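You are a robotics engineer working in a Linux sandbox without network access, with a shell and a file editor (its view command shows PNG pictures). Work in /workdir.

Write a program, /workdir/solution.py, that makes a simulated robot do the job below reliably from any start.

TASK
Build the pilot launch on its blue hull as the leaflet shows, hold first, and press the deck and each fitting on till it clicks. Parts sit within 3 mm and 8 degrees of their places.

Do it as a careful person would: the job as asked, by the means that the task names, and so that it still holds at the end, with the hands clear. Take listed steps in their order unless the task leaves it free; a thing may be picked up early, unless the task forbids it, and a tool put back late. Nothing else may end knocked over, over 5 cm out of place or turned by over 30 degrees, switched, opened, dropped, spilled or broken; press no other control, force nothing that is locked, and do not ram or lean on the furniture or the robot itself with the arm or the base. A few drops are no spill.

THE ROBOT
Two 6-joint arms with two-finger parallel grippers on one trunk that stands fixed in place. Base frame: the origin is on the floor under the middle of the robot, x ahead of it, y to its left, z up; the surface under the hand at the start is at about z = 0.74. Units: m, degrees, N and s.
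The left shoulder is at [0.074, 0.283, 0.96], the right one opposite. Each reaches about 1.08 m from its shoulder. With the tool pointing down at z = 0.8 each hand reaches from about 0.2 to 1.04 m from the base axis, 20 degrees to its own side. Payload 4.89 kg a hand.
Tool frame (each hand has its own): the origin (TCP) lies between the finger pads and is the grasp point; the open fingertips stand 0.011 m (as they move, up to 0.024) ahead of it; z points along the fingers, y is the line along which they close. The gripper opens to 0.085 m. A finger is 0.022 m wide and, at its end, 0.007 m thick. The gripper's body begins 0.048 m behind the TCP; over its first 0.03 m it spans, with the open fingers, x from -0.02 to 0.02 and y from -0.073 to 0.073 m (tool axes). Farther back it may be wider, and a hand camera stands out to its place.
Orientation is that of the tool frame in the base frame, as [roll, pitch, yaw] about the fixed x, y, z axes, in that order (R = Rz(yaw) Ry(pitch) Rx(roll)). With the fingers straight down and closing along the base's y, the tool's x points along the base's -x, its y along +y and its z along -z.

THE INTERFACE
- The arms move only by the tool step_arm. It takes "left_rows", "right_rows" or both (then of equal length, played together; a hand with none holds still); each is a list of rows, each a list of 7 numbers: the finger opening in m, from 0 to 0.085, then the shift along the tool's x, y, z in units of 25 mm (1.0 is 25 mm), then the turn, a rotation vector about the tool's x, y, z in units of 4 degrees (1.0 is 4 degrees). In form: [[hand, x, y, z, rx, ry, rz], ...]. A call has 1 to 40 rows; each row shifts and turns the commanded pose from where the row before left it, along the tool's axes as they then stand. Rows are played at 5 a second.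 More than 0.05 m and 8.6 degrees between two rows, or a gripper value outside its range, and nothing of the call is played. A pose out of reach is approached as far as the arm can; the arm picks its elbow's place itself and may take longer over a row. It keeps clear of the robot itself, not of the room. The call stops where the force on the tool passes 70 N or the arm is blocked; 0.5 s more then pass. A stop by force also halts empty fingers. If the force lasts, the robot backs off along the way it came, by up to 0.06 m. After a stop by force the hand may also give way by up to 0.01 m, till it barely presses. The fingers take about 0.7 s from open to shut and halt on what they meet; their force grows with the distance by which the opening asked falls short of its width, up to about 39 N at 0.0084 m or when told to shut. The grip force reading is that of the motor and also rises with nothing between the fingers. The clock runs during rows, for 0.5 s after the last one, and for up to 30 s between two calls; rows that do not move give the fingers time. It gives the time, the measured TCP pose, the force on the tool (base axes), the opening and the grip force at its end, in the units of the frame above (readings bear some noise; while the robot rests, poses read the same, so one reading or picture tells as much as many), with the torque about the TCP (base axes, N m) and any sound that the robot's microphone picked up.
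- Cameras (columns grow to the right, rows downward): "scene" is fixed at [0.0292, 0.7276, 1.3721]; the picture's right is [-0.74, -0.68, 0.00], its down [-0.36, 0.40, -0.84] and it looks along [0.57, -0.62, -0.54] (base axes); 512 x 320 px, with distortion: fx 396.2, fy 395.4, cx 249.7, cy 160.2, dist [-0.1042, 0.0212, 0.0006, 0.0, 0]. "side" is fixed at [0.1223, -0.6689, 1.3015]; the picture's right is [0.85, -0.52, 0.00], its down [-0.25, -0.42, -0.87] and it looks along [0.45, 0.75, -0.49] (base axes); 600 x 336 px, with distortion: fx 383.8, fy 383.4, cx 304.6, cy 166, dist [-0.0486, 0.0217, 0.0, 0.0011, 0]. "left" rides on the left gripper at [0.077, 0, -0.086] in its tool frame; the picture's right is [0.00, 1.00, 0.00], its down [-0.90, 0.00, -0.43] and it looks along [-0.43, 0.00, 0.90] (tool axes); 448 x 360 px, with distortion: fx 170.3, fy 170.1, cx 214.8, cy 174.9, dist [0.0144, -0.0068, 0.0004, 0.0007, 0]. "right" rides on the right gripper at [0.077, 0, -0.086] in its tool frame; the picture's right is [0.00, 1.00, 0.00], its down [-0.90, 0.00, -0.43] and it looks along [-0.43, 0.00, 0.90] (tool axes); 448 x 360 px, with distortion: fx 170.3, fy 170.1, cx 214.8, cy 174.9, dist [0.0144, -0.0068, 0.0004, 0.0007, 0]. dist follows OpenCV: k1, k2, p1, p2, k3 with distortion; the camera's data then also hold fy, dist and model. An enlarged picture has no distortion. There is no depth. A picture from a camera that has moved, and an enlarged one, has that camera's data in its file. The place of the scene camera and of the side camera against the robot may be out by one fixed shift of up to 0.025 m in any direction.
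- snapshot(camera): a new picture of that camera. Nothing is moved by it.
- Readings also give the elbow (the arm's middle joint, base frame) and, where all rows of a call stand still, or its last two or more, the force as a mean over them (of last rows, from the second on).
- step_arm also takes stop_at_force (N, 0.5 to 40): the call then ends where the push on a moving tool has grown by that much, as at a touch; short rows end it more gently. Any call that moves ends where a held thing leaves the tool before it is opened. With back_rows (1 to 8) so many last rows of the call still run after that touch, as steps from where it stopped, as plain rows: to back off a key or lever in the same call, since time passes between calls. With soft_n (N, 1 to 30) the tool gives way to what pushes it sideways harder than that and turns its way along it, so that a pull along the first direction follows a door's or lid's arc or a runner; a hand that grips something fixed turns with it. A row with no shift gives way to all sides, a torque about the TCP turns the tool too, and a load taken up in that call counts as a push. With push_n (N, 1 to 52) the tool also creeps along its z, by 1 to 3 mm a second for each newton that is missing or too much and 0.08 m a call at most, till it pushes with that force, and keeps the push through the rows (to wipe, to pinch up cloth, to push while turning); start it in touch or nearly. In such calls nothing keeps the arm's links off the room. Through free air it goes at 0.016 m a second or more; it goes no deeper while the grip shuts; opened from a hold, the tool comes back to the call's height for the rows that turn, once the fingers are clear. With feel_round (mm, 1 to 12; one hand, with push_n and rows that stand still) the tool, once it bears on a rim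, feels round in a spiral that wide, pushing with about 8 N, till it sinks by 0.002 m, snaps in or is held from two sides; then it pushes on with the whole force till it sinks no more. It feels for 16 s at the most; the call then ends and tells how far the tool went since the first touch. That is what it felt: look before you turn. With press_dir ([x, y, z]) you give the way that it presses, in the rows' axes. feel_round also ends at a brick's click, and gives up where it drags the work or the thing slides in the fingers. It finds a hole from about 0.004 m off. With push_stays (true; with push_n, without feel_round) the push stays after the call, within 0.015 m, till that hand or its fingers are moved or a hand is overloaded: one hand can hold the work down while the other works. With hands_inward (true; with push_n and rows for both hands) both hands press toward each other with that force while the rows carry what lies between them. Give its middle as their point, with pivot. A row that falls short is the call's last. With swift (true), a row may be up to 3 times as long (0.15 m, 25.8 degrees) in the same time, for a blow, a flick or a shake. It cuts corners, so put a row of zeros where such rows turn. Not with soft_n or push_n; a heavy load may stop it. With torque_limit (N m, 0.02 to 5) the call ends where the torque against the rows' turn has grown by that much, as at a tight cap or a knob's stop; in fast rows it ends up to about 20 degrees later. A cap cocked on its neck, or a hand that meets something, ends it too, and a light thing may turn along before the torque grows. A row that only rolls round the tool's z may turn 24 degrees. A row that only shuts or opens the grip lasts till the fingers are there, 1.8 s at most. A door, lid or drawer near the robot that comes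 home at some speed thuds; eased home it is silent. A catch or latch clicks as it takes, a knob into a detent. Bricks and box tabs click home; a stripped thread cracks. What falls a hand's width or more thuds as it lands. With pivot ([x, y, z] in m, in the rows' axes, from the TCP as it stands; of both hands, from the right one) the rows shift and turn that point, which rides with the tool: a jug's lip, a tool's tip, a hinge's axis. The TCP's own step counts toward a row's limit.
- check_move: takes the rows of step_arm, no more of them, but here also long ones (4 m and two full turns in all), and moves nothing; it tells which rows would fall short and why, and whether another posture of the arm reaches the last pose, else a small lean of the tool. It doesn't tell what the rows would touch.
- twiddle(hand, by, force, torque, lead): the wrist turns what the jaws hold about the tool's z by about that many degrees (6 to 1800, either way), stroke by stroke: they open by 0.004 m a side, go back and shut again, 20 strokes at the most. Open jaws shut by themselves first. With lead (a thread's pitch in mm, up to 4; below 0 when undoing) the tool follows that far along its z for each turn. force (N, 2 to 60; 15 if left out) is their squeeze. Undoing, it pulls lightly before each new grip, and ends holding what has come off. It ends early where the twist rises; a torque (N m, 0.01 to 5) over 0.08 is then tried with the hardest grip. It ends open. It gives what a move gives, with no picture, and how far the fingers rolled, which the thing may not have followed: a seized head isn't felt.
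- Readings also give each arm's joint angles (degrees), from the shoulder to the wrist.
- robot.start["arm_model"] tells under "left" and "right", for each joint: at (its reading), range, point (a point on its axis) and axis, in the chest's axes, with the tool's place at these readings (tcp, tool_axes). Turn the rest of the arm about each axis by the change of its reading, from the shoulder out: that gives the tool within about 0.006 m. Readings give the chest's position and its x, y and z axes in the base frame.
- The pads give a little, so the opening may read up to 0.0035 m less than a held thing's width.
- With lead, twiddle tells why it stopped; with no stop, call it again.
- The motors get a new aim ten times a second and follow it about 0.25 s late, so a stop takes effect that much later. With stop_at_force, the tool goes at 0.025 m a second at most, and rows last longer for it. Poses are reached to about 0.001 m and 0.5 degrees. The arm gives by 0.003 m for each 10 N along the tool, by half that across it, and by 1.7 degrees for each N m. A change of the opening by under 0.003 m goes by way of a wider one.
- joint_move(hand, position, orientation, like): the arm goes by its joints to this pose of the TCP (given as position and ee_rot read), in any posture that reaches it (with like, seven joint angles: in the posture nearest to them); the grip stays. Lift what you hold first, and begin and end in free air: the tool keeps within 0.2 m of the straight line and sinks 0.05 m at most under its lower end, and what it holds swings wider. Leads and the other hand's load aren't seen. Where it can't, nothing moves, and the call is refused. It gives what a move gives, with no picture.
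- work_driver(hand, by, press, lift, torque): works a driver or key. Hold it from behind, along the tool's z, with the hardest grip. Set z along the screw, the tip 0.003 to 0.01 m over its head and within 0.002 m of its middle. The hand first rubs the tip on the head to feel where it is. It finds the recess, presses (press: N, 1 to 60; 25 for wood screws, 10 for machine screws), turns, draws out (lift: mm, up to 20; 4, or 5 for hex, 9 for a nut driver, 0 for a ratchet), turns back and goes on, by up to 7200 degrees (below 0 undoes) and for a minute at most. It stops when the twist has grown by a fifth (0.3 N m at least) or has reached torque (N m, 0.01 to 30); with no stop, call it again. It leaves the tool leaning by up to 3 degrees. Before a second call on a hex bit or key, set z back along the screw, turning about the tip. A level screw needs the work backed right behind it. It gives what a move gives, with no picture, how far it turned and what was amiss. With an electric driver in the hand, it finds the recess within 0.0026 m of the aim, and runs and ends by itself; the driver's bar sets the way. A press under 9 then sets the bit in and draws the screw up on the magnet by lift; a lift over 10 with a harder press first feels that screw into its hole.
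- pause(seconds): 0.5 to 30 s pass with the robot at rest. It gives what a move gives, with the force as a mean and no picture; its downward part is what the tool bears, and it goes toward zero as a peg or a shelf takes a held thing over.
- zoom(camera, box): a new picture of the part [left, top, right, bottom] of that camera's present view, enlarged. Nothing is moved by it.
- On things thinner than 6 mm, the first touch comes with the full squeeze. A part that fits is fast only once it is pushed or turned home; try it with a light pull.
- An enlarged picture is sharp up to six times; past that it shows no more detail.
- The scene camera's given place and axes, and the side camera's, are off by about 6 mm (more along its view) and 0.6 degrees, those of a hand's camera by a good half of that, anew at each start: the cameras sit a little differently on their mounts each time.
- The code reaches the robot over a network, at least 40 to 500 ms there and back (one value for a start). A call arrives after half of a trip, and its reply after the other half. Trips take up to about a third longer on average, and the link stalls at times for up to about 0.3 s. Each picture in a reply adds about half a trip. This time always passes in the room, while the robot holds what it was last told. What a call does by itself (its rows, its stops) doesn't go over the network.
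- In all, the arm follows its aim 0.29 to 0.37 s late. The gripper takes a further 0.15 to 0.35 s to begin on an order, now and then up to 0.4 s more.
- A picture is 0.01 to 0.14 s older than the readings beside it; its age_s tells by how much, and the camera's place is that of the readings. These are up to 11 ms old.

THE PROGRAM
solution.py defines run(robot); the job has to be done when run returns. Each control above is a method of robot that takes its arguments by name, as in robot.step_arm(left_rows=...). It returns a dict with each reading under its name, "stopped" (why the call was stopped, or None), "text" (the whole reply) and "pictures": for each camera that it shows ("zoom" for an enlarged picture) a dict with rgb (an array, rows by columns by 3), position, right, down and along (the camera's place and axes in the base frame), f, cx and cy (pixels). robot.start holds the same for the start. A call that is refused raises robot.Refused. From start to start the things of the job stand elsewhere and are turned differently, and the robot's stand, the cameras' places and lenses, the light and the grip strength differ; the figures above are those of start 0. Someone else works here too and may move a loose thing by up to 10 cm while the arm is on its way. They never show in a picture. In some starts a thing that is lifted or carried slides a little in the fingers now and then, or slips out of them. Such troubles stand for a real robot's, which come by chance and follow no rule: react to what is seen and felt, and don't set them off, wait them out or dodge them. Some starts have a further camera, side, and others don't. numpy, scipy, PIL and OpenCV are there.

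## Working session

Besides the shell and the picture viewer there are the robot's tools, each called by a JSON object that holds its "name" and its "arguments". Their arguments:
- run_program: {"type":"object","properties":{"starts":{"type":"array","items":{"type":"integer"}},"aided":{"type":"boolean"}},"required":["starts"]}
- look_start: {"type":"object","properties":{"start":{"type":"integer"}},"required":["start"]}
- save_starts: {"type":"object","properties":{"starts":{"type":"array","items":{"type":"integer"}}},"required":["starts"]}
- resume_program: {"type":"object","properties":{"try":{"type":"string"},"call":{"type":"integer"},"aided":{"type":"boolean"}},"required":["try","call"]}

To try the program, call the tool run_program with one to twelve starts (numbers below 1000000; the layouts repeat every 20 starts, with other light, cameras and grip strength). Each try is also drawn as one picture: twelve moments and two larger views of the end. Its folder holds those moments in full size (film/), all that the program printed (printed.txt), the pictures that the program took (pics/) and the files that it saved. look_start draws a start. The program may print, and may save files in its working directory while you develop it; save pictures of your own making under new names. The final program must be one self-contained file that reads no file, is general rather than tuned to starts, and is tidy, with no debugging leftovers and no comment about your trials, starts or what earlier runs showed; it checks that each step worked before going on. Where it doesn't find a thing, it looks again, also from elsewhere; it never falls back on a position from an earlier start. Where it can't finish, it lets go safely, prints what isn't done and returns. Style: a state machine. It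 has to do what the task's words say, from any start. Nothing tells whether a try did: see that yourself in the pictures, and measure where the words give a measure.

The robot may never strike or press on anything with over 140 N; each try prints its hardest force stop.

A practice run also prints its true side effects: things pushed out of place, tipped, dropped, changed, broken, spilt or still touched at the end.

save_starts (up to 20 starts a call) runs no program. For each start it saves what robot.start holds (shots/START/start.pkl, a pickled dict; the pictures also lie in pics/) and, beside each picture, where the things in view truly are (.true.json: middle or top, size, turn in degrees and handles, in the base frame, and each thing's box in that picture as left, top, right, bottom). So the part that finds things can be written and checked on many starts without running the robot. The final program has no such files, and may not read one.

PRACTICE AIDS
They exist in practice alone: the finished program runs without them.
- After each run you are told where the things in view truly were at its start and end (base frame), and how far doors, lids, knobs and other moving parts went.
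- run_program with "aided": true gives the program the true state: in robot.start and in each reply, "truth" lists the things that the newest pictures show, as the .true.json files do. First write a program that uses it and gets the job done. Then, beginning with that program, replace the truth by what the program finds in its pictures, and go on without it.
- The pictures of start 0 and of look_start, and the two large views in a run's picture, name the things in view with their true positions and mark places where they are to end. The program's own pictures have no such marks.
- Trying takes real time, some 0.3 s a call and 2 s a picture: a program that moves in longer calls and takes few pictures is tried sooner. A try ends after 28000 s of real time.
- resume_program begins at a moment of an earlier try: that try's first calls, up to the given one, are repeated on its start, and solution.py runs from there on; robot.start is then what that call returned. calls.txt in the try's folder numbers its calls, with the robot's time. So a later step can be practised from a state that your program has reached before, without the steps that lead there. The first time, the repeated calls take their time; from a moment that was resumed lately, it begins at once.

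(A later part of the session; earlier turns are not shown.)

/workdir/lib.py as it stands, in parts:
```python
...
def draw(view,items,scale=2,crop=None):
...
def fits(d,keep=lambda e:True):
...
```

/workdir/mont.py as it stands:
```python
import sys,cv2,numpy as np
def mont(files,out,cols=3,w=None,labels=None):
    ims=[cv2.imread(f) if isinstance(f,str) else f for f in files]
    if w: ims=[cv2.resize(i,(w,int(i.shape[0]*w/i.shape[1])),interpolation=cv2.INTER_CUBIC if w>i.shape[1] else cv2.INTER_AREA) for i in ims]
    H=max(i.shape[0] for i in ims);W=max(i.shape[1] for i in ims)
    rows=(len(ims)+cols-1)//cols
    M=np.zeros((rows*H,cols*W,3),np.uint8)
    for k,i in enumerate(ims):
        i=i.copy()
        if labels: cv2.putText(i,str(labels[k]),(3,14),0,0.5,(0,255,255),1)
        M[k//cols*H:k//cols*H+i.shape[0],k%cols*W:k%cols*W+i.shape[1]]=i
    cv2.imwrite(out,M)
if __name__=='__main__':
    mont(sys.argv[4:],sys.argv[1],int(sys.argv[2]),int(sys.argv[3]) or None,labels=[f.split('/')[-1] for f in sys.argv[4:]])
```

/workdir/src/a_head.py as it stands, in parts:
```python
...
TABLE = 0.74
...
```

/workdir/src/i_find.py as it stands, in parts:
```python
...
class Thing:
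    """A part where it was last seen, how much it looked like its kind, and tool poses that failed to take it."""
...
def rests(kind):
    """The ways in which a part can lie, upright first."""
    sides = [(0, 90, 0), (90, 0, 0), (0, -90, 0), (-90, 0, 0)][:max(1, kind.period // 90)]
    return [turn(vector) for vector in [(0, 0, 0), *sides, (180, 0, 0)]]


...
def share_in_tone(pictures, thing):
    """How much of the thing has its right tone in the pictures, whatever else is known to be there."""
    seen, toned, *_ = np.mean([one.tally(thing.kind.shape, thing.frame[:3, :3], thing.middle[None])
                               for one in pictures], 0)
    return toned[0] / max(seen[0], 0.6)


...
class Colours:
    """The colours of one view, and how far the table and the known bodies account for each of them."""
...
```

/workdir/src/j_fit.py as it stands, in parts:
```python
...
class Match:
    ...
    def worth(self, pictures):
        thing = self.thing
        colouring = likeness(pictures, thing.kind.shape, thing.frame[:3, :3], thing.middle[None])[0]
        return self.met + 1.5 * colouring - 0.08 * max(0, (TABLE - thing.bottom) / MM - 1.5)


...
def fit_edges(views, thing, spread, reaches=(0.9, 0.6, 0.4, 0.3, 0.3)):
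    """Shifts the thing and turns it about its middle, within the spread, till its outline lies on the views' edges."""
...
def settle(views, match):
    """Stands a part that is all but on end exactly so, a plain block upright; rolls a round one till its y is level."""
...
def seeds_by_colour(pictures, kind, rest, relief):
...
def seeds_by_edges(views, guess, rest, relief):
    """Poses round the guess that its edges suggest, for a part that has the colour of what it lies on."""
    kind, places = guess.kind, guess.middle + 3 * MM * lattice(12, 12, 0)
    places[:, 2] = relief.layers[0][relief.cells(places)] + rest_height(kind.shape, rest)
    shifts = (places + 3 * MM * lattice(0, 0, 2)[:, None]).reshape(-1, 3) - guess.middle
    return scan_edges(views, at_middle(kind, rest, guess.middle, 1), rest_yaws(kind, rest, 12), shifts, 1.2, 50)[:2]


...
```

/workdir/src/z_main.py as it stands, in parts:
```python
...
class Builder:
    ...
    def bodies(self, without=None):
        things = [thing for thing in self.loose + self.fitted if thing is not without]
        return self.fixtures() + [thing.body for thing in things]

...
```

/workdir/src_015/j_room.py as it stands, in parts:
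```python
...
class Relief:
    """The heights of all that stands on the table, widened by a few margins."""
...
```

```bash
cd /workdir; cat lib.py t27.py t29.py dev/log.py dev/drop.py summ.py; ls runs/019_start2 | head; ls -la runs/019_start2/*.pkl
```

```text
import glob,pickle,sys,os
_here=os.path.dirname(os.path.abspath(__file__))
exec(compile(''.join(open(f).read() for f in sorted(glob.glob(_here+'/src/[a-y]_*.py'))),'SRC','exec'))
np.set_printoptions(precision=4,suppress=True,linewidth=160)
from mont import mont
def draw(view,items,scale=2,crop=None):
    im=cv2.resize(np.ascontiguousarray(view.rgb[:,:,::-1]),None,fx=scale,fy=scale,interpolation=cv2.INTER_CUBIC)
    allp=[]
    for shape,frame in items:
        _,px,_,_=view.outline(shape,frame)
        for p in px:
            q=(p+.5)*scale-.5;cv2.circle(im,(int(round(q[0])),int(round(q[1]))),1 if scale>1 else 0,(255,0,255),-1);allp.append(q)
    if crop and allp:
        c=((np.min(allp,0)+np.max(allp,0))/2).astype(int)
        im=cv2.getRectSubPix(im,(crop,crop),(float(c[0]),float(c[1])))
    return im
def dataset(start):
    f=sorted(glob.glob(f'{_here}/runs/01[012]_start{start}/data.pkl'))[-1]
    cal=pickle.load(open(_here+'/cal2.pkl','rb')) if os.path.exists(_here+'/cal2.pkl') else {}
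    hull,out=pickle.load(open(f,'rb'));V=[]
    for tag,h,pic,tool,gap in out:
        v=View(pic,tool,cal[start][1][HANDS.index(h)] if start in cal else np.eye(4),[(gripper(gap),tool)]);v.tag=tag;v.hand=h;V.append(v)
    return (cal[start][0] if start in cal else hull),V
def bgr(v):return np.ascontiguousarray(v.rgb[:,:,::-1])

import json
NAMES={'steering servo':'servo','launch motor':'motor','launch battery':'battery','trim weight':'trim weight','main deck':'deck','deck bollard':'bollard','towing post':'towing post','anchor winch':'winch','launch cabin':'cabin','life raft':'life raft','mushroom vent':'vent','smoke stack':'smoke stack','wheelhouse':'wheelhouse','wheelhouse roof':'roof'}
K={k.name:k for k in KIT}
STARTS=(0,2,5,6,7,10,13,15,17,19)
def truth(s):
    T={}
    for f in glob.glob(f'{_here}/shots/{s%20}/pics/*.true.json'):
        for t in json.load(open(f))['things']:
            if t['name'] in NAMES:
                k=K[NAMES[t['name']]];F=pose((*t['centre'][:2],TABLE),yaw=t['yaw'])
                T[k.name,tuple(t['centre'])]=(k,F@pose((-k.shape.middle[0],0,0)))
    return list(T.values())

def stream(f):
    f=open(f,'rb');out=[]
    while True:
        try:out.append(pickle.load(f))
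        except Exception:return out
SH={k.name:k.shape for k in KIT};SH['HULL']=HULL;SH['LEAFLET']=LEAFLET
def fits(d,keep=lambda e:True):
    E=[e for e in stream(d+'/fits.pkl') if keep(e)]
    if not E:return []
    L=stream(d+'/log.pkl')
    for e in E:
        vs=[]
        for r in e['views']:
            v=View(L[r['n']][2]['pictures']['zoom'],r['tool'],np.eye(4),[(gripper(r['gap']),r['tool'])]+[(SH[n],f) for n,f in r['bodies']]);v.frame=r['cam'];v.n=r['n'];v.tint=r['tint'];vs.append(v)
        e['views']=vs;e['view']=vs[0] if vs else None;e['k']=K[e['kind']];e['run']=d[5:];e['tint']=vs[0].tint if vs else None
    return E
# replay locate records
from lib import *
import time
for d in sys.argv[1:]:
    for e in fits(d,lambda e:e['fn']=='locate'):
        if not e['views']:continue
        t0=time.time();t=locate(e['views'],e['tint'],Thing(e['k'],e['frame']),Relief(e['views'][0].bodies[1:]))
        old=e['out'] and Thing(e['k'],e['out'][0]);f=lambda t:'NONE' if not t else '%s %s'%((t.middle*1e3).round(),t.frame[2,:3].round(2))
        print(d[5:],e['views'][0].n,e['kind'],f(old),'->',f(t),'%.0fs'%(time.time()-t0),old and t and '%.0f deg'%apart(old.frame,t.frame)[1])
from lib import *
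e=[e for e in fits('runs/018_start23',lambda e:e['fn']=='locate' and e['kind']=='motor')][0]
views=e['views'];tint=e['tint'];guess=Thing(e['k'],e['frame']);relief=Relief(views[0].bodies[1:])
pictures, seeds = [Colours(view, tint) for view in views], [guess]
for rest in rests(guess.kind):
    seeds += seeds_by_colour(pictures, guess.kind, rest, relief) + seeds_by_edges(views, guess, rest, relief)
matches = [fit_edges(views, seed, (0.003,) * 3 + (10,) * 3, (2, 1.5, 1.2, 0.9, 0.6, 0.4, 0.3, 0.3)) for seed in seeds]
R=sorted(matches,key=lambda m:-m.worth(pictures))
for m in R[:14]:print('%.2f %.2f'%(m.worth(pictures),m.met),(m.thing.middle*1e3).round(1),m.thing.frame[2,:3].round(2),'bottom %.1f'%((m.thing.bottom-TABLE)*1e3),outdoes(pictures,m.thing,R[0].thing))
up=[m for m in R if m.thing.upright][0];side=[m for m in R if abs(m.thing.frame[2,1])>.9][0]
mont([draw(v,[m.thing.body],2,400) for m in(up,side) for v in views],'pics/m.png',4)


import pickle as _pickle, traceback as _tb, time as _time
_T=[0.0]
_ev=open('events.txt','w')
def _say(*a):
    _ev.write(' '.join(str(x) for x in a)+'\n');_ev.flush()
def _r(v,n=1):return '['+' '.join('%.*f'%(n,x) for x in v)+']'
def _th(t):return '%s %s up%s like %.2f'%(t.kind.name,_r(t.middle,3),_r(t.frame[2,:3],2),t.likeness)
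class _Logged:
    def __init__(s,robot):
        s._r=robot;s.start=robot.start;s.Refused=robot.Refused;s.n=0
        s._f=open('log.pkl','wb');_pickle.dump(('start',{},dict(robot.start)),s._f)
    def __getattr__(s,name):
        def call(**kw):
            s.n+=1
            try:r=getattr(s._r,name)(**kw)
            except s._r.Refused as e:
                _pickle.dump((name,kw,('refused',str(e))),s._f);s._f.flush();print('REFUSED',name,e);raise
            d=dict(r)
            if name not in('zoom','snapshot'):d.pop('pictures',None)
            _pickle.dump((name,kw,d),s._f);s._f.flush();_T[0]=r.get('time_s',_T[0])
            if name=='step_arm':
                h='left' if 'left_rows' in kw else 'right';o={k:v for k,v in kw.items() if not k.endswith('rows') and k!='press_dir'}
                x=[l[:90] for l in r['text'].split('\n') if not l.startswith(('left_','right_','chest','time_s',h+' joints'))]
                _say('     #%d'%s.n,h[0],len(kw[h+'_rows']),o,_r(np.array(r[h+'_position'])*1e3),'F',_r(r.get(h+'_mean force') or r[h+'_contact_force']),'gap %.1f'%(r[h+'_finger_gap']*1e3),*x)
            elif r.get('heard'):_say('     heard in picture:',r['heard'])
            return r
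        return call
_fits=open('fits.pkl','wb');_B=[None,''];_depth=[0]
_look=Arm.look
def _look2(self,points,bodies=()):
    v=_look(self,points,bodies)
    v.rec=dict(n=self.robot.n,tool=v.tool,cam=v.frame,gap=self.gap,tint=self.tint,hand=self.hand,bodies=[(_NAME[id(s)],f) for s,f in bodies]);return v
Arm.look=_look2
_NAME={id(k.shape):k.name for k in KIT};_NAME[id(HULL)]='HULL';_NAME[id(LEAFLET)]='LEAFLET'
def _dump(name,views,thing,out):
    _pickle.dump(dict(state=_B[1],fn=name,kind=thing.kind.name,frame=thing.frame,out=out,views=[v.rec for v in views]),_fits);_fits.flush()
_rest=fit_resting
def fit_resting(view,thing,reach):
    m=_rest(view,thing,reach)
    if not _depth[0]:
        _say('     fit_resting',thing.kind.name,'d',_r((m.thing.middle-thing.middle)@view.tool[:3,:3]*1e3),'%.1f'%apart(thing.frame,m.thing.frame)[1],'met %.2f'%m.met)
        _dump('fit_resting',[view],thing,(m.thing.frame,m.met))
    return m
_pin=pinpoint
def pinpoint(view,tint,thing):
    _depth[0]+=1;out=_pin(view,tint,thing);_depth[0]-=1
    _dump('pinpoint',[view],thing,out if out is None else (out,1))
    _say('     pinpoint','GONE' if out is None else 'moved %.1f mm %.0f deg'%(apart(thing.frame,out)[0]*1e3,apart(thing.frame,out)[1]));return out
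_loc=locate
def locate(views,tint,guess,relief):
    t=_time.process_time();out=_loc(views,tint,guess,relief)
    _dump('locate',views,guess,out and (out.frame,1))
    _say('     locate',len(views),'NONE' if out is None else _th(out),'cpu %.0f'%(_time.process_time()-t));return out
_sl=slide_between
def slide_between(a,b,thing):
    out=_sl(a,b,thing);_dump('slide',[a,b],thing,out);_say('     slide %.1f agree %.2f'%(out[0]*1e3,out[1]));return out
_pp=plan_pressing
def plan_pressing(arms,thing,relief):
    out=_pp(arms,thing,relief);_say('     PRESS',thing.kind.name,'NOWAY' if out is None else _r(out[1][:3,3]*1e3));return out
_cal=calibrate
def calibrate(*a):
    out=_cal(*a);_say('     hull',_r(out[0][:3,3],4),'%.2f'%yaw_of(out[0]),'met %.2f'%out[2]);_pickle.dump(out,open('cal.pkl','wb'));return out
_lr=Builder.look_round
def _lr2(self,arm,middle):
    views=_lr(self,arm,middle)
    if _B[1]=='sweep':_dump('sweep',views,Thing(self.missing()[0],pose(middle)),None)
    return views
Builder.look_round=_lr2
_states=open('states.pkl','wb')
def _step(self,state):
    name=state.__name__;_B[:]=self,name;p=self.plan;t=''
    if name=='approach':
        T=p.thing.frame@p.hold;t='%s %s at %s like %.2f cost %.1f lean %.0f/%.0f width %.0f final %s'%(p.thing.kind.name,p.arm.hand,_r(p.thing.middle,3),p.thing.likeness,p.cost,np.linalg.norm(tilt_and_yaw(T)[0]),np.linalg.norm(tilt_and_yaw(p.goal@p.hold)[0]),p.width*1e3,p.to_seat)
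    if name in('insert','set_down'):t='goal '+_r((p.goal@p.hold)[:3,3]*1e3)
    if name=='examine':t=_th(self.lead)
    if name=='sweep':t=_r(self.lead,2)
    if name=='choose' and not self.fitted and not self.tries:_say('     found %d, least like %.2f'%(len(self.loose),min(x.likeness for x in self.loose)))
    _say('%.0fs #%d'%(_T[0],self.robot.n),name,t)
    _pickle.dump(dict(n=self.robot.n,state=name,hull=self.hull,leaflet=self.leaflet,table=self.table,tints=[a.tint for a in self.arms],loose=[(x.kind.name,x.frame,x.likeness) for x in self.loose],fitted=[(x.kind.name,x.frame) for x in self.fitted]),_states);_states.flush()
    if name=='withdraw' and self.hull is not None and not self.holding:_closing(self)
    return state()
def _closing(self):
    arm=self.arms[0];arm.opening=OPEN;ims=[]
    for off,yaw,lean in(((-0.22,0,0.30),0,20),((0,0.0,0.42),0,0)):
        self.travel(arm,stance(arm,self.hull[:3,3]+off,yaw,lean) if lean==0 else tool_at(self.hull[:3,3]+(-0.13,0,0.27),180,-15))
        ims.append(arm.look(carry(self.hull,box_corners((-.17,-.06,.05),(.2,.06,.17)))).rgb[:,:,::-1])
    cv2.imwrite('end.png',np.hstack(ims))
def _loop(self):
    state=self.find_hull
    while state:
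        try:state=_step(self,state)
        except self.robot.Refused as refusal:
            state=self.report if self.trouble else self.give_up(f"a call was refused ({refusal})")
Builder.run=_loop
_run=run
def run(robot):
    try:_run(_Logged(robot))
    except Exception:print(_tb.format_exc());_say(_tb.format_exc())
    print('sim %.0f s, cpu %.0f s'%(_T[0],_time.process_time()))

_rng=[None];_dropped=set();_SALT=1;_SHARE=1.0
_carry=Builder.carry_over
def carry_over(self):
    plan,arm=self.plan,self.plan.arm;key=len(self.places)
    if _rng[0] is None:_rng[0]=np.random.default_rng(int(self.hull[0,3]*1e6)+_SALT)
    rng=_rng[0]
    if not plan.to_seat or key in _dropped:return _carry(self)
    _dropped.add(key)
    if rng.random()>_SHARE:return _carry(self)
    load=carry(inverse(plan.hold),cloud(plan.thing.kind.shape));relief=Relief(self.bodies())
    for other in self.arms:
        if other is not arm:self.park(other)
    route=relief.route(arm,relief.raised(arm,plan.goal@plan.hold,load),load,0.025);route+=route[-1:]*2
    at=np.array([carry(inverse(self.hull),T[:3,3]) for T in route])
    on=np.flatnonzero(np.abs(at[:,1])<np.interp(at[:,0],*np.transpose(np.array(HALF_BEAM)*MM),left=-1,right=-1)+0.015)
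    k=max(1,int(rng.choice(on))-2)
    rows=arm.rows(arm.aim,(route+route[-1:]*3)[:k+3])
    for row in rows[-3:]:row[0]=min(OPEN,plan.width+0.014)
    if len(rows)>40:arm.read(self.robot.step_arm(**{arm.hand+'_rows':rows[:-30]}));rows=rows[-30:]
    arm.read(self.robot.step_arm(**{arm.hand+'_rows':rows}));arm.opening=rows[-1][0];arm.aim=arm.tool
    _say('     DROPPED',plan.thing.kind.name,_r(carry(inverse(self.hull),arm.tool[:3,3])*1e3,0))
    return self.lose_part
Builder.carry_over=carry_over
_gu=Builder.give_up
def give_up(self,trouble):
    if self.holding or self.hull is None or len(self.places)<2 or 'refused' in trouble:return _gu(self,trouble)
    print('SKIP',trouble);_say('     SKIP',trouble);kind=self.places.pop(0)[0];self.leads=[];self.tries=self.presses=self.searches=0
    self.clicks_before,self.latched_before=self.clicks(),self.latched()
    return _gu(self,trouble) if kind.name in('deck','cabin','wheelhouse','roof') else self.choose
Builder.give_up=give_up
SWEEPS=SWEEPS[:1]
import pickle,sys,re,numpy as np
QUIET=('choose','reach_down','grasp','carry_over','check_hold','release','book','check_catches','find_hull','tour','measure_hull','survey','report','draw_out','withdraw')
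if __name__=='__main__':
  full='-a' in sys.argv
  for d in [a for a in sys.argv[1:] if a[0]!='-']:
    print('==',d,open(d+'/printed.txt').read().strip().replace('\n',' / ')[:400]);line='';goal=None;odd=False;st='';last='';fmax=0
    def flush():
        if odd or full:print(' ',line)
    for l in open(d+'/events.txt'):
        l=l.rstrip()
        m=re.match(r'(\d+)s #(\d+) (\w+) ?(.*)',l)
        if m:
            if st in('insert','press_on','press_again'):line+=' F%.0f %s'%(fmax,last)
            st=m[3];fmax=0;last=''
            if st=='approach':
                flush();odd=False
                a=re.match(r'(.*) (left|right) at .* cost (\S+) lean (\S+) width (\S+) final (\S+)',m[4]);line='#%s %s %s%s%s'%(m[2],a[1][:9],a[2][0],' L'+a[4] if a[4]!='0/0' else '','' if a[6]=='True' else ' RELAY w%s c%s'%(a[5],a[3]));goal=None
            elif st=='insert':goal=np.array(re.findall(r'-?[\d.]+',m[4]),float);line+=' |'
            elif st=='press_on':line+=' P'
            elif st=='examine':line+=' <ex#%s %s>'%(m[2],m[4].split('like ')[1]);odd=True;goal=None
            elif st not in QUIET:line+=' <%s>'%st;odd=True;goal=None
        elif 'PRESS' in l:
            if 'NOWAY' in l:line+=' NOWAY';odd=True
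            else:goal=np.array(re.findall(r'-?[\d.]+',l),float);line+=' '+l.split()[1] if st=='press_again' else ''
        elif 'pinpoint' in l:
            line+=' pin'+l.split()[2 if 'moved' in l else 1];odd|='GONE' in l
        elif 'slide' in l and 'agree' in l:
            v=l.split();line+=' sl%s/%s'%(v[1],v[3]);odd|=abs(float(v[1]))>1 or float(v[3])<.3
        elif 'locate' in l:line+=' NONE' if 'NONE' in l else ' FOUND'+l[l.index('['):l.index(' like')]
        elif 'fit_resting' in l:
            v=re.findall(r'-?[\d.]+',l.split(' d ')[1]);odd|=float(v[4])<.5
            line+=' %s(%s,%s %s)'%(st[0],v[0],v[1],v[4])
        elif l.startswith('     #'):
            v=re.search(r'\} \[(.*?)\] F \[(.*?)\]',l);p=np.array(v[1].split(),float);f=np.array(v[2].split(),float)
            heard=re.findall(r'heard: ([a-z, ]*?)(?: stopped|$| the | on )',l);stop=re.findall(r'stopped.*?: (.*)',l)
            if goal is not None and('stop_at' in l or ' 3 {}' in l):last='[%.1f %.1f %.1f]'%tuple(p-goal)
            fmax=max(fmax,np.linalg.norm(f))
            if heard:line+=' '+heard[0].upper().replace(' ','');odd|=heard[0]!='snap'
            if stop and not('changed by' in stop[0] and st in('insert','set_down','press_again','press_on')):line+=' {%s:%s}'%(st,stop[0][:40]);odd=True
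            elif stop and goal is not None:line+=' t%.1f'%(p-goal)[2]
        elif 'hull' in l or 'found' in l:line+=' '+l.strip();odd|=full
        else:line+=' '+l.strip();odd=True
    flush()
cal.pkl
calls.txt
end.png
events.txt
film
film.png
fits.pkl
log.pkl
pics
printed.txt
-rw-r--r-- 1 agent agent       634 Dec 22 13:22 runs/019_start2/cal.pkl
-rw-r--r-- 1 agent agent   1109250 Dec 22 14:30 runs/019_start2/fits.pkl
-rw-r--r-- 1 agent agent 291213253 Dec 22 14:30 runs/019_start2/log.pkl
-rw-r--r-- 1 agent agent   8620476 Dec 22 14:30 runs/019_start2/states.pkl
```

```bash
cd /workdir; python3 summ.py runs/019_start2 | cut -c1-700
```

```text
== runs/019_start2 SKIP the battery wasn't found / SKIP the servo is out of reach / SKIP the bollard is out of reach / SKIP the roof wasn't found / Not done, as the roof wasn't found: radar dome, mast / sim 3668 s, cpu 765 s
  #80 trim weig l pin1.0 r(0.3,0.5 0.87) g(0.4,0.4 0.84) DROPPED trim weight [-23 32 124] <lose_part> <sweep> <ex#95 0.82> FOUND[0.753 0.029 0.748] up[0.00 -0.00 1.00]
  #103 trim weig l L10/10 pin0.3 r(1.0,-0.2 0.93) g(-0.1,-0.2 1.00) sl2.5/0.78 | t2.3 F3 [-0.7 -0.2 0.6] P t0.3 F1 [-0.7 1.1 0.3]
  #130 battery l pin2.7 r(0.6,0.1 0.49) g(0.0,-1.3 0.62) THUD {carry_over:the held thing left the tool; the comman} DROPPED battery [-63 54 125] <lose_part> <sweep> <ex#144 0.85> NONE <ex#152 0.54> NONE <ex#160 1.00> NONE <ex#169 1.00> NONE <ex#178 1.00> NONE <ex#187 1.00> NONE <sweep> <ex#201 0.57> NONE <ex#209 1.00> NONE <ex#218 1.00> NONE <sweep> <sweep> <sweep> <sweep> <ex#249 0.52> NONE <ex#257 0.36> NONE <sweep> <sweep> <sweep> SKIP the battery wasn't found
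  #281 motor l pin1.3 r(0.1,0.1 0.84) g(0.1,0.3 0.88) {carry_over:the held thing left the tool; the comman} DROPPED motor [-222 -150 66] <lose_part> <sweep> <ex#296 0.80> FOUND[0.456 0.293 0.750] up[0.00 0.00 1.00]
  #332 servo l pin1.0 r(0.2,-0.2 0.95) g(0.1,0.5 0.91) DROPPED servo [-76 2 127] <lose_part> <sweep> <ex#346 0.85> FOUND[0.679 0.067 0.789] up[0.00 0.00 -1.00] SKIP the servo is out of reach
  #354 deck l pin1.3 r(0.4,-0.0 0.79) g(-0.0,-0.9 0.80) DROPPED deck [-74 -56 127] <lose_part> <sweep> <ex#368 0.42> FOUND[0.556 0.065 0.770] up[0.00 0.30 0.95]
  #376 deck l L0/18 RELAY w40 c2.0 pin0.2 r(-0.1,-0.0 0.59) g(-0.0,0.2 0.60) <set_down> <ex#390 1.00> FOUND[0.448 0.061 0.758] up[-0.00 0.00 1.00]
  #438 bollard l pin0.2 r(0.3,0.3 0.78) g(-0.0,0.1 0.74) DROPPED bollard [-149 -36 122] <lose_part> <sweep> <ex#452 0.79> FOUND[0.552 0.239 0.746] up[0.99 -0.00 0.11]
  #460 bollard l L18/65 RELAY w16 c6.5 pin0.2 r(-0.5,0.0 0.71) g(-0.3,-0.5 0.72) <set_down> <ex#474 1.00> FOUND[0.478 0.065 0.750] up[0.00 0.00 1.00]
  #505 bollard l pin0.7 r(-0.2,0.2 0.78) g(0.0,1.0 0.76) DROPPED bollard [-167 22 123] <lose_part> <sweep> <ex#519 0.57> FOUND[0.583 0.157 0.746] up[1.00 -0.00 0.07]
  #527 bollard l L18/65 RELAY w16 c10.3 pin0.3 r(-0.2,0.0 0.65) g(-1.0,-1.1 0.60) <set_down> <ex#543 1.00> FOUND[0.523 0.127 0.750] up[0.00 0.00 1.00]
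  #576 bollard l pin1.0 r(0.1,0.1 0.78) g(0.1,0.2 0.73) DROPPED bollard [124 -33 128] <lose_part> <sweep> <ex#591 0.70> FOUND[0.655 -0.097 0.831] up[0.00 0.00 1.00]
  #620 bollard r pin0.2 r(-0.3,0.0 0.77) g(0.0,-0.0 0.73) DROPPED bollard [64 -30 135] <lose_part> <sweep> <ex#634 0.66> FOUND[0.529 -0.048 0.747] up[1.00 -0.00 0.08] SKIP the bollard is out of reach
  #642 winch r pin0.8 r(-0.0,-0.1 0.90) g(0.3,-0.4 0.95) THUD DROPPED winch [154 -6 134] <lose_part> <sweep> <ex#656 0.70> FOUND[0.575 -0.181 0.749] up[-1.00 -0.02 -0.09]
  #664 winch l L25/65 RELAY w30 c9.9 pin0.7 r(-0.7,-0.0 0.94) g(-0.3,0.2 0.86) <set_down> <ex#679 1.00> FOUND[0.508 0.052 0.753] up[-0.00 0.00 1.00]
  #714 towing po r pin1.4 r(-0.2,-0.1 0.71) g(-0.1,-1.0 0.71) DROPPED towing post [-126 -2 131] <lose_part> <sweep> <ex#729 0.53> FOUND[0.681 0.070 0.832] up[0.00 0.00 1.00]
  #737 towing po l RELAY w20 c2.5 pin0.2 r(-0.2,0.0 0.69) g(-0.1,-0.1 0.66) <set_down> <ex#751 1.00> FOUND[0.478 0.034 0.753] up[0.00 0.00 1.00]
  #784 life raft r pin0.8 r(0.1,0.1 0.99) g(0.1,-1.8 0.95) DROPPED life raft [46 48 137] <lose_part> <sweep> <ex#799 0.65> FOUND[0.813 -0.145 0.753] up[0.00 0.00 1.00]
  #832 cabin r pin1.9 r(-0.1,-0.3 0.83) g(-0.5,0.2 0.85) DROPPED cabin [39 -1 133] <lose_part> <sweep> <ex#846 0.53> FOUND[0.660 -0.045 0.837] up[0.00 0.00 1.00] P SNAP t0.8 t0.8 t0.8 t0.8 F2 [0.4 0.9 0.8]
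  #864 smoke sta r pin1.0 r(-0.1,-0.1 0.97) g(-0.1,1.5 0.94) DROPPED smoke stack [65 -34 160] <lose_part> <sweep> <ex#878 0.43> FOUND[0.576 -0.097 0.761] up[0.41 0.00 0.91]
  #886 smoke sta l L10/14 RELAY w26 c3.8 pin0.8 r(0.3,-0.4 0.95) g(-0.0,-0.4 0.93) <set_down> <ex#903 1.00> FOUND[0.495 0.035 0.757] up[-0.00 0.00 1.00]
  #932 vent r L10/10 pin0.7 r(-0.2,0.1 0.92) g(-0.1,-0.6 0.87) THUD DROPPED vent [139 32 148] <lose_part> <sweep> <ex#947 0.83> FOUND[0.752 -0.227 0.747] up[0.98 -0.00 0.18]
  #955 vent r L10/65 RELAY w18 c6.6 pin0.5 r(-0.4,0.1 0.88) g(-0.4,0.1 0.82) <set_down> <ex#970 1.00> FOUND[0.507 0.035 0.750] up[0.00 0.00 1.00]
  #1004 wheelhous r pin0.3 r(-0.2,-0.2 0.89) g(0.3,0.9 0.89) THUD DROPPED wheelhouse [79 -19 164] <lose_part> <sweep> <ex#1019 1.00> NONE <ex#1027 1.00> NONE <ex#1035 1.00> NONE <ex#1043 1.00> NONE <sweep> <ex#1056 0.40> FOUND[0.412 -0.220 0.756] up[0.00 0.00 -1.00]
  #1064 wheelhous l L25/65 RELAY w46 c25.2 pin0.4 r(0.4,-0.1 0.77) g(-0.3,-1.7 0.74) <set_down> <ex#1081 1.00> FOUND[0.493 0.044 0.765] up[1.00 0.00 0.01]
  #1089 wheelhous l L25/65 RELAY w46 c4.9 pinGONE <sweep> <ex#1096 0.53> FOUND[0.492 0.045 0.765] up[1.00 -0.00 0.01]
  #1104 wheelhous l L25/65 RELAY w46 c4.9 pinGONE <sweep> <ex#1111 0.52> FOUND[0.493 0.045 0.765] up[1.00 0.00 0.01]
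  #1119 wheelhous l L25/65 RELAY w46 c4.9 pin0.5 r(-0.7,0.1 0.60) g(-0.9,0.5 0.66) <set_down> <ex#1133 1.00> FOUND[0.500 0.060 0.756] up[-0.00 -0.00 1.00]
  #1167 roof r pin1.0 r(-0.4,-0.3 0.72) <miss_pick>
  #1173 roof r pin0.4 r(-0.6,0.1 0.75) g(0.0,-1.4 0.75) DROPPED roof [132 -5 179] <lose_part> <sweep> <ex#1187 0.88> FOUND[0.610 -0.224 0.748] up[-0.00 -0.00 1.00]
  #1195 roof l RELAY w61 c2.9 pin1.5 r(-0.2,-0.1 0.59) g(0.5,-0.2 0.70) <set_down> <ex#1210 1.00> NONE <sweep> <ex#1223 0.52> NONE <ex#1231 0.51> NONE <ex#1239 0.51> NONE <ex#1247 1.00> NONE <sweep> <ex#1262 0.65> NONE <ex#1270 0.42> NONE <ex#1279 0.38> NONE <sweep> <ex#1294 0.43> NONE <ex#1302 0.41> NONE <ex#1310 1.00> NONE <ex#1319 1.00> NONE <ex#1328 1.00> NONE <ex#1337 1.00> NONE <ex#1346 1.00> NONE <sweep> <ex#1360 0.46> NONE <ex#1368 0.41> NONE <ex#1376 0.40> NONE <sweep> <sweep> <sweep> <ex#1401 0.39> NONE <ex#1409 0.38> NONE <ex#1417 0.37> NONE <sweep> <sweep> SKIP the roof wasn't found
```

```bash
cd /workdir; cat > t31.py <<'E'
# dump the locate / pinpoint records (views as light dicts) of run dirs into one cache for replay
from lib import *
out=[]
for d in sys.argv[1:]:
    for e in fits(d,lambda e:e['fn'] in('locate','pinpoint')):
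        if e['views']:out.append((e['run'],e['fn'],e['views'][0].n,e['kind']))
print(len(out))
E
cat > t32.py <<'E'
# rank matches of a locate record and draw the best: t32.py run callnumber
from lib import *
d='runs/'+sys.argv[1];ims=[]
for n in map(int,sys.argv[2:]):
    e=fits(d,lambda e:e['fn']=='locate' and e['views'] and n<=e['views'][0]['n']<n+6)[0]
    views=e['views'];tint=e['tint'];guess=Thing(e['k'],e['frame']);relief=Relief(views[0].bodies[1:])
    pictures, seeds = [Colours(view, tint) for view in views], [guess]
    for rest in rests(guess.kind):
        seeds += seeds_by_colour(pictures, guess.kind, rest, relief) + seeds_by_edges(views, guess, rest, relief)
    matches = [fit_edges(views, seed, (0.003,) * 3 + (10,) * 3, (2, 1.5, 1.2, 0.9, 0.6, 0.4, 0.3, 0.3)) for seed in seeds]
    R=sorted(matches,key=lambda m:-m.worth(pictures));print(n,e['kind'],len(views),guess.middle)
    for m in R[:5]:print('  %.2f met %.2f tone %.2f'%(m.worth(pictures),m.met,share_in_tone(pictures,m.thing)),(m.thing.middle*1e3).round(1),m.thing.frame[2,:3].round(2),'bottom %.1f'%((m.thing.bottom-TABLE)*1e3))
    b=settle(views,R[0]);print('  settled %.2f met %.2f tone %.2f'%(b.worth(pictures),b.met,share_in_tone(pictures,b.thing)))
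    row=[draw(v,[R[0].thing.body],1) for v in views];ims+=row+[0*row[0]]*(4-len(row))
mont(ims,'pics/m.png',4)
E
python3 t32.py 019_start2 144 1210 346 634
```

```text
144 battery 4 [0.7585 0.1483 0.755 ]
  1.41 met 0.53 tone 0.73 [759.8 149.6 749. ] [ 0.   -0.11 -0.99] bottom -2.6
  1.37 met 0.56 tone 0.71 [760.7 149.  749. ] [0.02 0.11 0.99] bottom -3.1
  1.36 met 0.50 tone 0.75 [759.9 148.9 747.3] [-0.   -0.03 -1.  ] bottom -3.2
  1.31 met 0.49 tone 0.75 [760.4 148.8 748.2] [ 0.05 -0.04 -1.  ] bottom -3.7
  1.23 met 0.42 tone 0.73 [760.4 149.3 748.7] [ 0.05 -0.05 -1.  ] bottom -3.4
  settled 1.22 met 0.34 tone 0.67
1210 roof 4 [0.4775 0.0478 0.7485]
  1.58 met 0.42 tone 0.95 [478.4  46.4 746.7] [0.02 0.01 1.  ] bottom -2.6
  1.58 met 0.42 tone 0.95 [478.4  46.4 746.7] [0.02 0.01 1.  ] bottom -2.7
  1.58 met 0.42 tone 0.95 [478.4  46.4 746.7] [0.02 0.01 1.  ] bottom -2.7
  1.58 met 0.42 tone 0.94 [478.4  46.4 746.6] [0.02 0.01 1.  ] bottom -2.7
  1.40 met 0.40 tone 0.84 [480.1  50.4 746.9] [ 0.   -0.05  1.  ] bottom -2.8
  settled 1.51 met 0.33 tone 0.90
346 servo 4 [0.6777 0.0675 0.7955]
  1.98 met 0.91 tone 0.85 [678.7  67.2 789. ] [ 0.05 -0.03 -1.  ] bottom 35.2
  1.97 met 0.91 tone 0.85 [678.7  67.2 789.1] [ 0.05 -0.03 -1.  ] bottom 35.2
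  1.97 met 0.91 tone 0.85 [678.7  67.2 789. ] [ 0.05 -0.03 -1.  ] bottom 35.2
  1.97 met 0.91 tone 0.85 [678.7  67.2 789. ] [ 0.05 -0.03 -1.  ] bottom 35.2
  1.97 met 0.91 tone 0.85 [678.7  67.2 789. ] [ 0.05 -0.03 -1.  ] bottom 35.2
  settled 1.76 met 0.72 tone 0.83
634 bollard 4 [ 0.5292 -0.0492  0.748 ]
  1.74 met 0.67 tone 0.87 [529.5 -48.  747.1] [-1.    0.06  0.08] bottom -0.4
  1.73 met 0.67 tone 0.87 [529.5 -48.  747.1] [-1.    0.04  0.08] bottom -0.4
  1.72 met 0.66 tone 0.87 [529.5 -48.  747.1] [-1.    0.02  0.08] bottom -0.4
  1.72 met 0.66 tone 0.87 [529.5 -48.  747.2] [-1.    0.02  0.08] bottom -0.3
  1.71 met 0.66 tone 0.86 [529.5 -48.  747.2] [-0.92 -0.38  0.08] bottom -0.3
  settled 1.71 met 0.67 tone 0.85
```

View /workdir/pics/m.png

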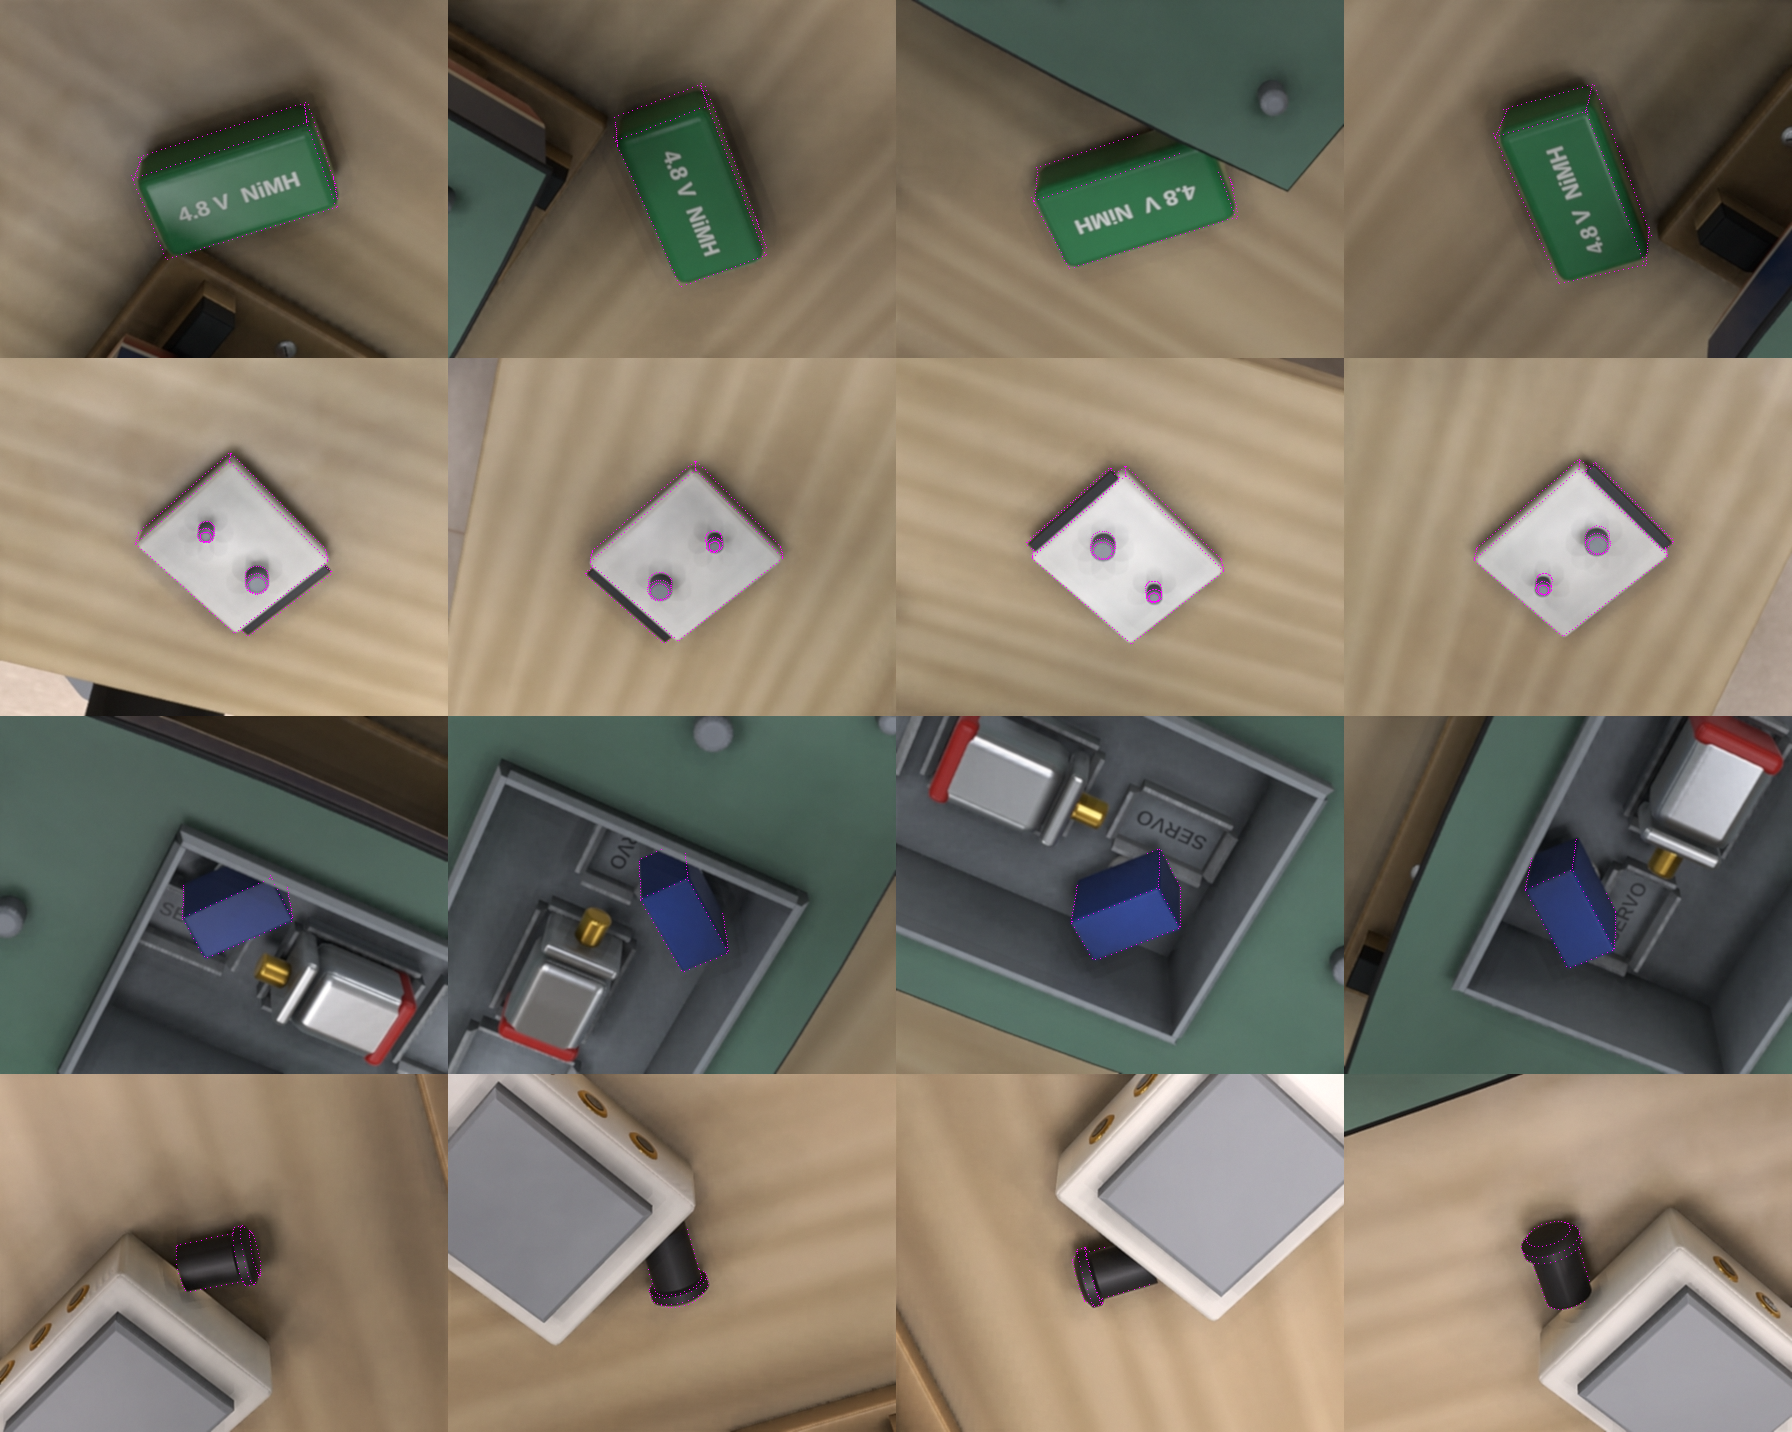

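```bash
cd /workdir; python3 summ.py runs/019_start5 runs/019_start9 runs/019_start13 | grep -E "==|SKIP|miss|GONE|NONE|\{" | cut -c1-520
```

```text
== runs/019_start5 SKIP the trim weight is out of reach / SKIP the deck is out of reach / Not done, as the deck is out of reach: bollard, bollard, bollard, bollard, winch, towing post, life raft, cabin, smoke stack, vent, wheelhouse, roof, radar dome, mast / sim 1071 s, cpu 303 s
  #80 trim weig l pin0.6 r(0.1,-0.1 0.96) g(-0.5,0.6 0.99) DROPPED trim weight [9 53 123] <lose_part> <sweep> <ex#95 0.73> FOUND[0.858 0.100 0.747] up[-1.00 -0.04 0.01] SKIP the trim weight is out of reach found 19, least like 0.61
  #146 motor l pin1.0 r(-0.1,0.0 0.85) g(-0.0,-0.6 0.92) DROPPED motor [-29 -0 118] <lose_part> <sweep> <ex#160 0.34> NONE <ex#168 1.00> FOUND[0.753 0.137 0.792] up[0.00 -0.00 1.00]
  #254 deck l pin1.3 r(0.0,0.1 0.81) g(-0.1,1.0 0.81) DROPPED deck [-70 -52 130] <lose_part> <sweep> <ex#268 0.64> NONE <ex#276 1.00> NONE <ex#284 1.00> NONE <ex#292 1.00> NONE <ex#300 1.00> NONE <sweep> <ex#314 0.66> NONE <ex#322 1.00> NONE <sweep> <ex#336 1.00> NONE <sweep> <ex#350 0.57> NONE <ex#359 0.57> FOUND[0.534 0.174 0.747] up[-0.18 0.00 -0.98] SKIP the deck is out of reach
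== runs/019_start9 SKIP the trim weight wasn't found / SKIP the bollard is out of reach / SKIP the vent is out of reach / The pilot launch is built. / sim 3181 s, cpu 475 s
  #80 trim weig l pin1.3 r(0.5,0.2 0.95) g(-0.6,-1.1 0.70) DROPPED trim weight [66 10 122] <lose_part> <sweep> <ex#96 0.35> NONE <ex#104 1.00> NONE <ex#112 1.00> NONE <ex#120 1.00> NONE <ex#128 1.00> NONE <ex#136 1.00> NONE <sweep> <sweep> <ex#156 1.00> NONE <sweep> <sweep> <sweep> <sweep> <sweep> <ex#192 0.62> NONE <ex#200 0.48> NONE <sweep> SKIP the trim weight wasn't found found 18, least like 0.60
  #235 battery l pin0.2 r(-2.2,-0.2 0.75) <miss_pick>
  #241 battery r L20/20 pin0.5 r(0.0,0.3 0.64) <miss_pick> <ex#248 1.00> FOUND[0.706 0.004 0.791] up[-0.00 -0.00 1.00]
  #257 battery l pin0.2 r(-2.2,-0.0 0.77) <miss_pick>
  #292 motor l pin1.1 r(1.2,0.1 0.68) <miss_pick>
  #457 deck l pin0.4 r(-2.6,-2.7 0.15) <miss_pick>
  #585 bollard l L25/65 RELAY w13 c27.9 pin0.2 r(0.4,-0.3 0.83) g(0.2,2.1 0.71) {carry_over:the held thing left the tool; the comman} <lose_part> <sweep> <ex#600 0.81> FOUND[0.614 0.170 0.747] up[0.99 0.00 0.11]
  #649 bollard r pin0.1 r(0.2,0.1 0.80) g(0.0,-1.5 0.78) DROPPED bollard [127 34 127] <lose_part> <sweep> <ex#663 0.54> FOUND[0.710 -0.123 0.817] up[1.00 0.00 0.09] SKIP the bollard is out of reach
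  #878 life raft r L18/65 RELAY w32 c5.0 pin0.6 r(-0.1,-0.2 0.88) <miss_pick>
  #1037 vent l L18/65 RELAY w18 c36.1 pin0.3 r(0.1,0.1 0.88) <miss_pick>
  #1045 vent l L18/65 RELAY w18 c40.1 pin0.2 SKIP the vent is out of reach
  #1323 mast l L25/65 RELAY w15 c10.0 pin0.3 {reach_down:the force on the tool changed by as much} <miss_pick>
== runs/019_start13 SKIP the battery is out of reach / SKIP the bollard is out of reach / SKIP the vent is out of reach / SKIP the radar dome wasn't found / Not done, as the mast wasn't found: mast / sim 4038 s, cpu 578 s
  #80 trim weig l L10/10 pin1.1 r(-0.6,0.1 0.99) g(0.2,0.9 0.94) DROPPED trim weight [43 15 129] <lose_part> <sweep> <ex#96 1.00> NONE <ex#104 1.00> NONE <ex#112 1.00> NONE <ex#120 1.00> NONE <ex#129 1.00> FOUND[0.748 -0.009 0.790] up[0.00 -0.00 1.00]
  #168 battery r pin2.8 r(0.3,0.2 0.74) g(-0.1,0.3 0.75) DROPPED battery [29 -0 112] <lose_part> <sweep> <ex#182 0.92> FOUND[0.759 -0.085 0.785] up[0.02 -0.14 -0.99] SKIP the battery is out of reach
  #213 motor l L40/40 RELAY w24 c14.8 pin0.7 r(0.5,-0.6 0.73) g(0.0,-0.7 0.79) {draw_out:the held thing left the tool; the comman} <lose_part> <sweep> <ex#227 0.72> FOUND[0.734 0.138 0.750] up[0.00 0.00 1.00]
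  #261 motor l pin0.3 r(1.0,-0.2 0.74) <miss_pick>
  #521 bollard l L10/10 pin1.2 r(2.8,-4.9 0.00) <miss_pick>
  #550 bollard r pin0.3 r(-0.7,-0.2 0.77) g(-0.2,-0.5 0.76) sl0.0/0.80 | t5.3 SNAP F6 [-0.2 0.7 -0.2] SKIP the bollard is out of reach
  #931 smoke sta r L0/21 RELAY w26 c28.4 pin0.3 r(4.2,-3.8 0.00) <miss_pick>
  #1031 vent r L10/10 pin0.2 r(-0.1,-0.1 0.95) g(-0.1,-0.1 0.91) DROPPED vent [9 0 158] <lose_part> <sweep> <ex#1046 0.58> FOUND[0.777 -0.042 0.828] up[0.99 -0.00 0.16] SKIP the vent is out of reach
  #1086 roof r pin1.5 r(0.3,-0.2 0.71) g(-0.3,-0.0 0.76) DROPPED roof [65 -51 181] <lose_part> <sweep> <ex#1100 0.36> NONE <ex#1108 1.00> NONE <ex#1116 1.00> NONE <ex#1124 1.00> NONE <ex#1132 1.00> NONE <sweep> <ex#1145 0.64> FOUND[0.506 -0.096 0.748] up[-0.00 0.00 -1.00]
  #1178 roof l L25/65 RELAY w61 c7.1 pin1.4 r(-0.9,0.3 0.71) g(-0.3,-0.8 0.71) <set_down> <ex#1194 1.00> NONE <sweep> <ex#1207 0.53> FOUND[0.574 -0.001 0.748] up[0.00 0.00 1.00]
  #1240 radar dom r pin0.4 r(0.4,-0.3 0.95) g(-0.0,0.8 0.97) THUD DROPPED radar dome [65 0 193] <lose_part> <sweep> <ex#1254 1.00> NONE <ex#1262 1.00> NONE <ex#1270 1.00> NONE <ex#1278 1.00> NONE <ex#1287 1.00> NONE <sweep> <sweep> <ex#1307 0.34> NONE <ex#1315 0.34> NONE <ex#1323 0.33> NONE <ex#1331 1.00> NONE <sweep> <sweep> <sweep> <sweep> <ex#1361 0.35> NONE <sweep> <sweep> <ex#1380 0.52> NONE <ex#1388 0.37> NONE SKIP the radar dome wasn't found
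  #1397 mast r pinGONE <sweep> <ex#1405 0.69> FOUND[0.632 -0.146 0.746] up[0.99 -0.00 -0.12]
  #1413 mast l L25/65 RELAY w15 c9.2 pin0.6 r(-0.3,0.2 0.77) g(-0.9,-0.7 0.77) <lose_part> <sweep> <ex#1430 1.00> NONE <sweep> THUD <sweep> <ex#1450 1.00> NONE <ex#1459 1.00> NONE <ex#1468 1.00> NONE <ex#1477 1.00> NONE <ex#1486 1.00> NONE <sweep> <sweep> <sweep> <sweep> <sweep> <sweep>
```

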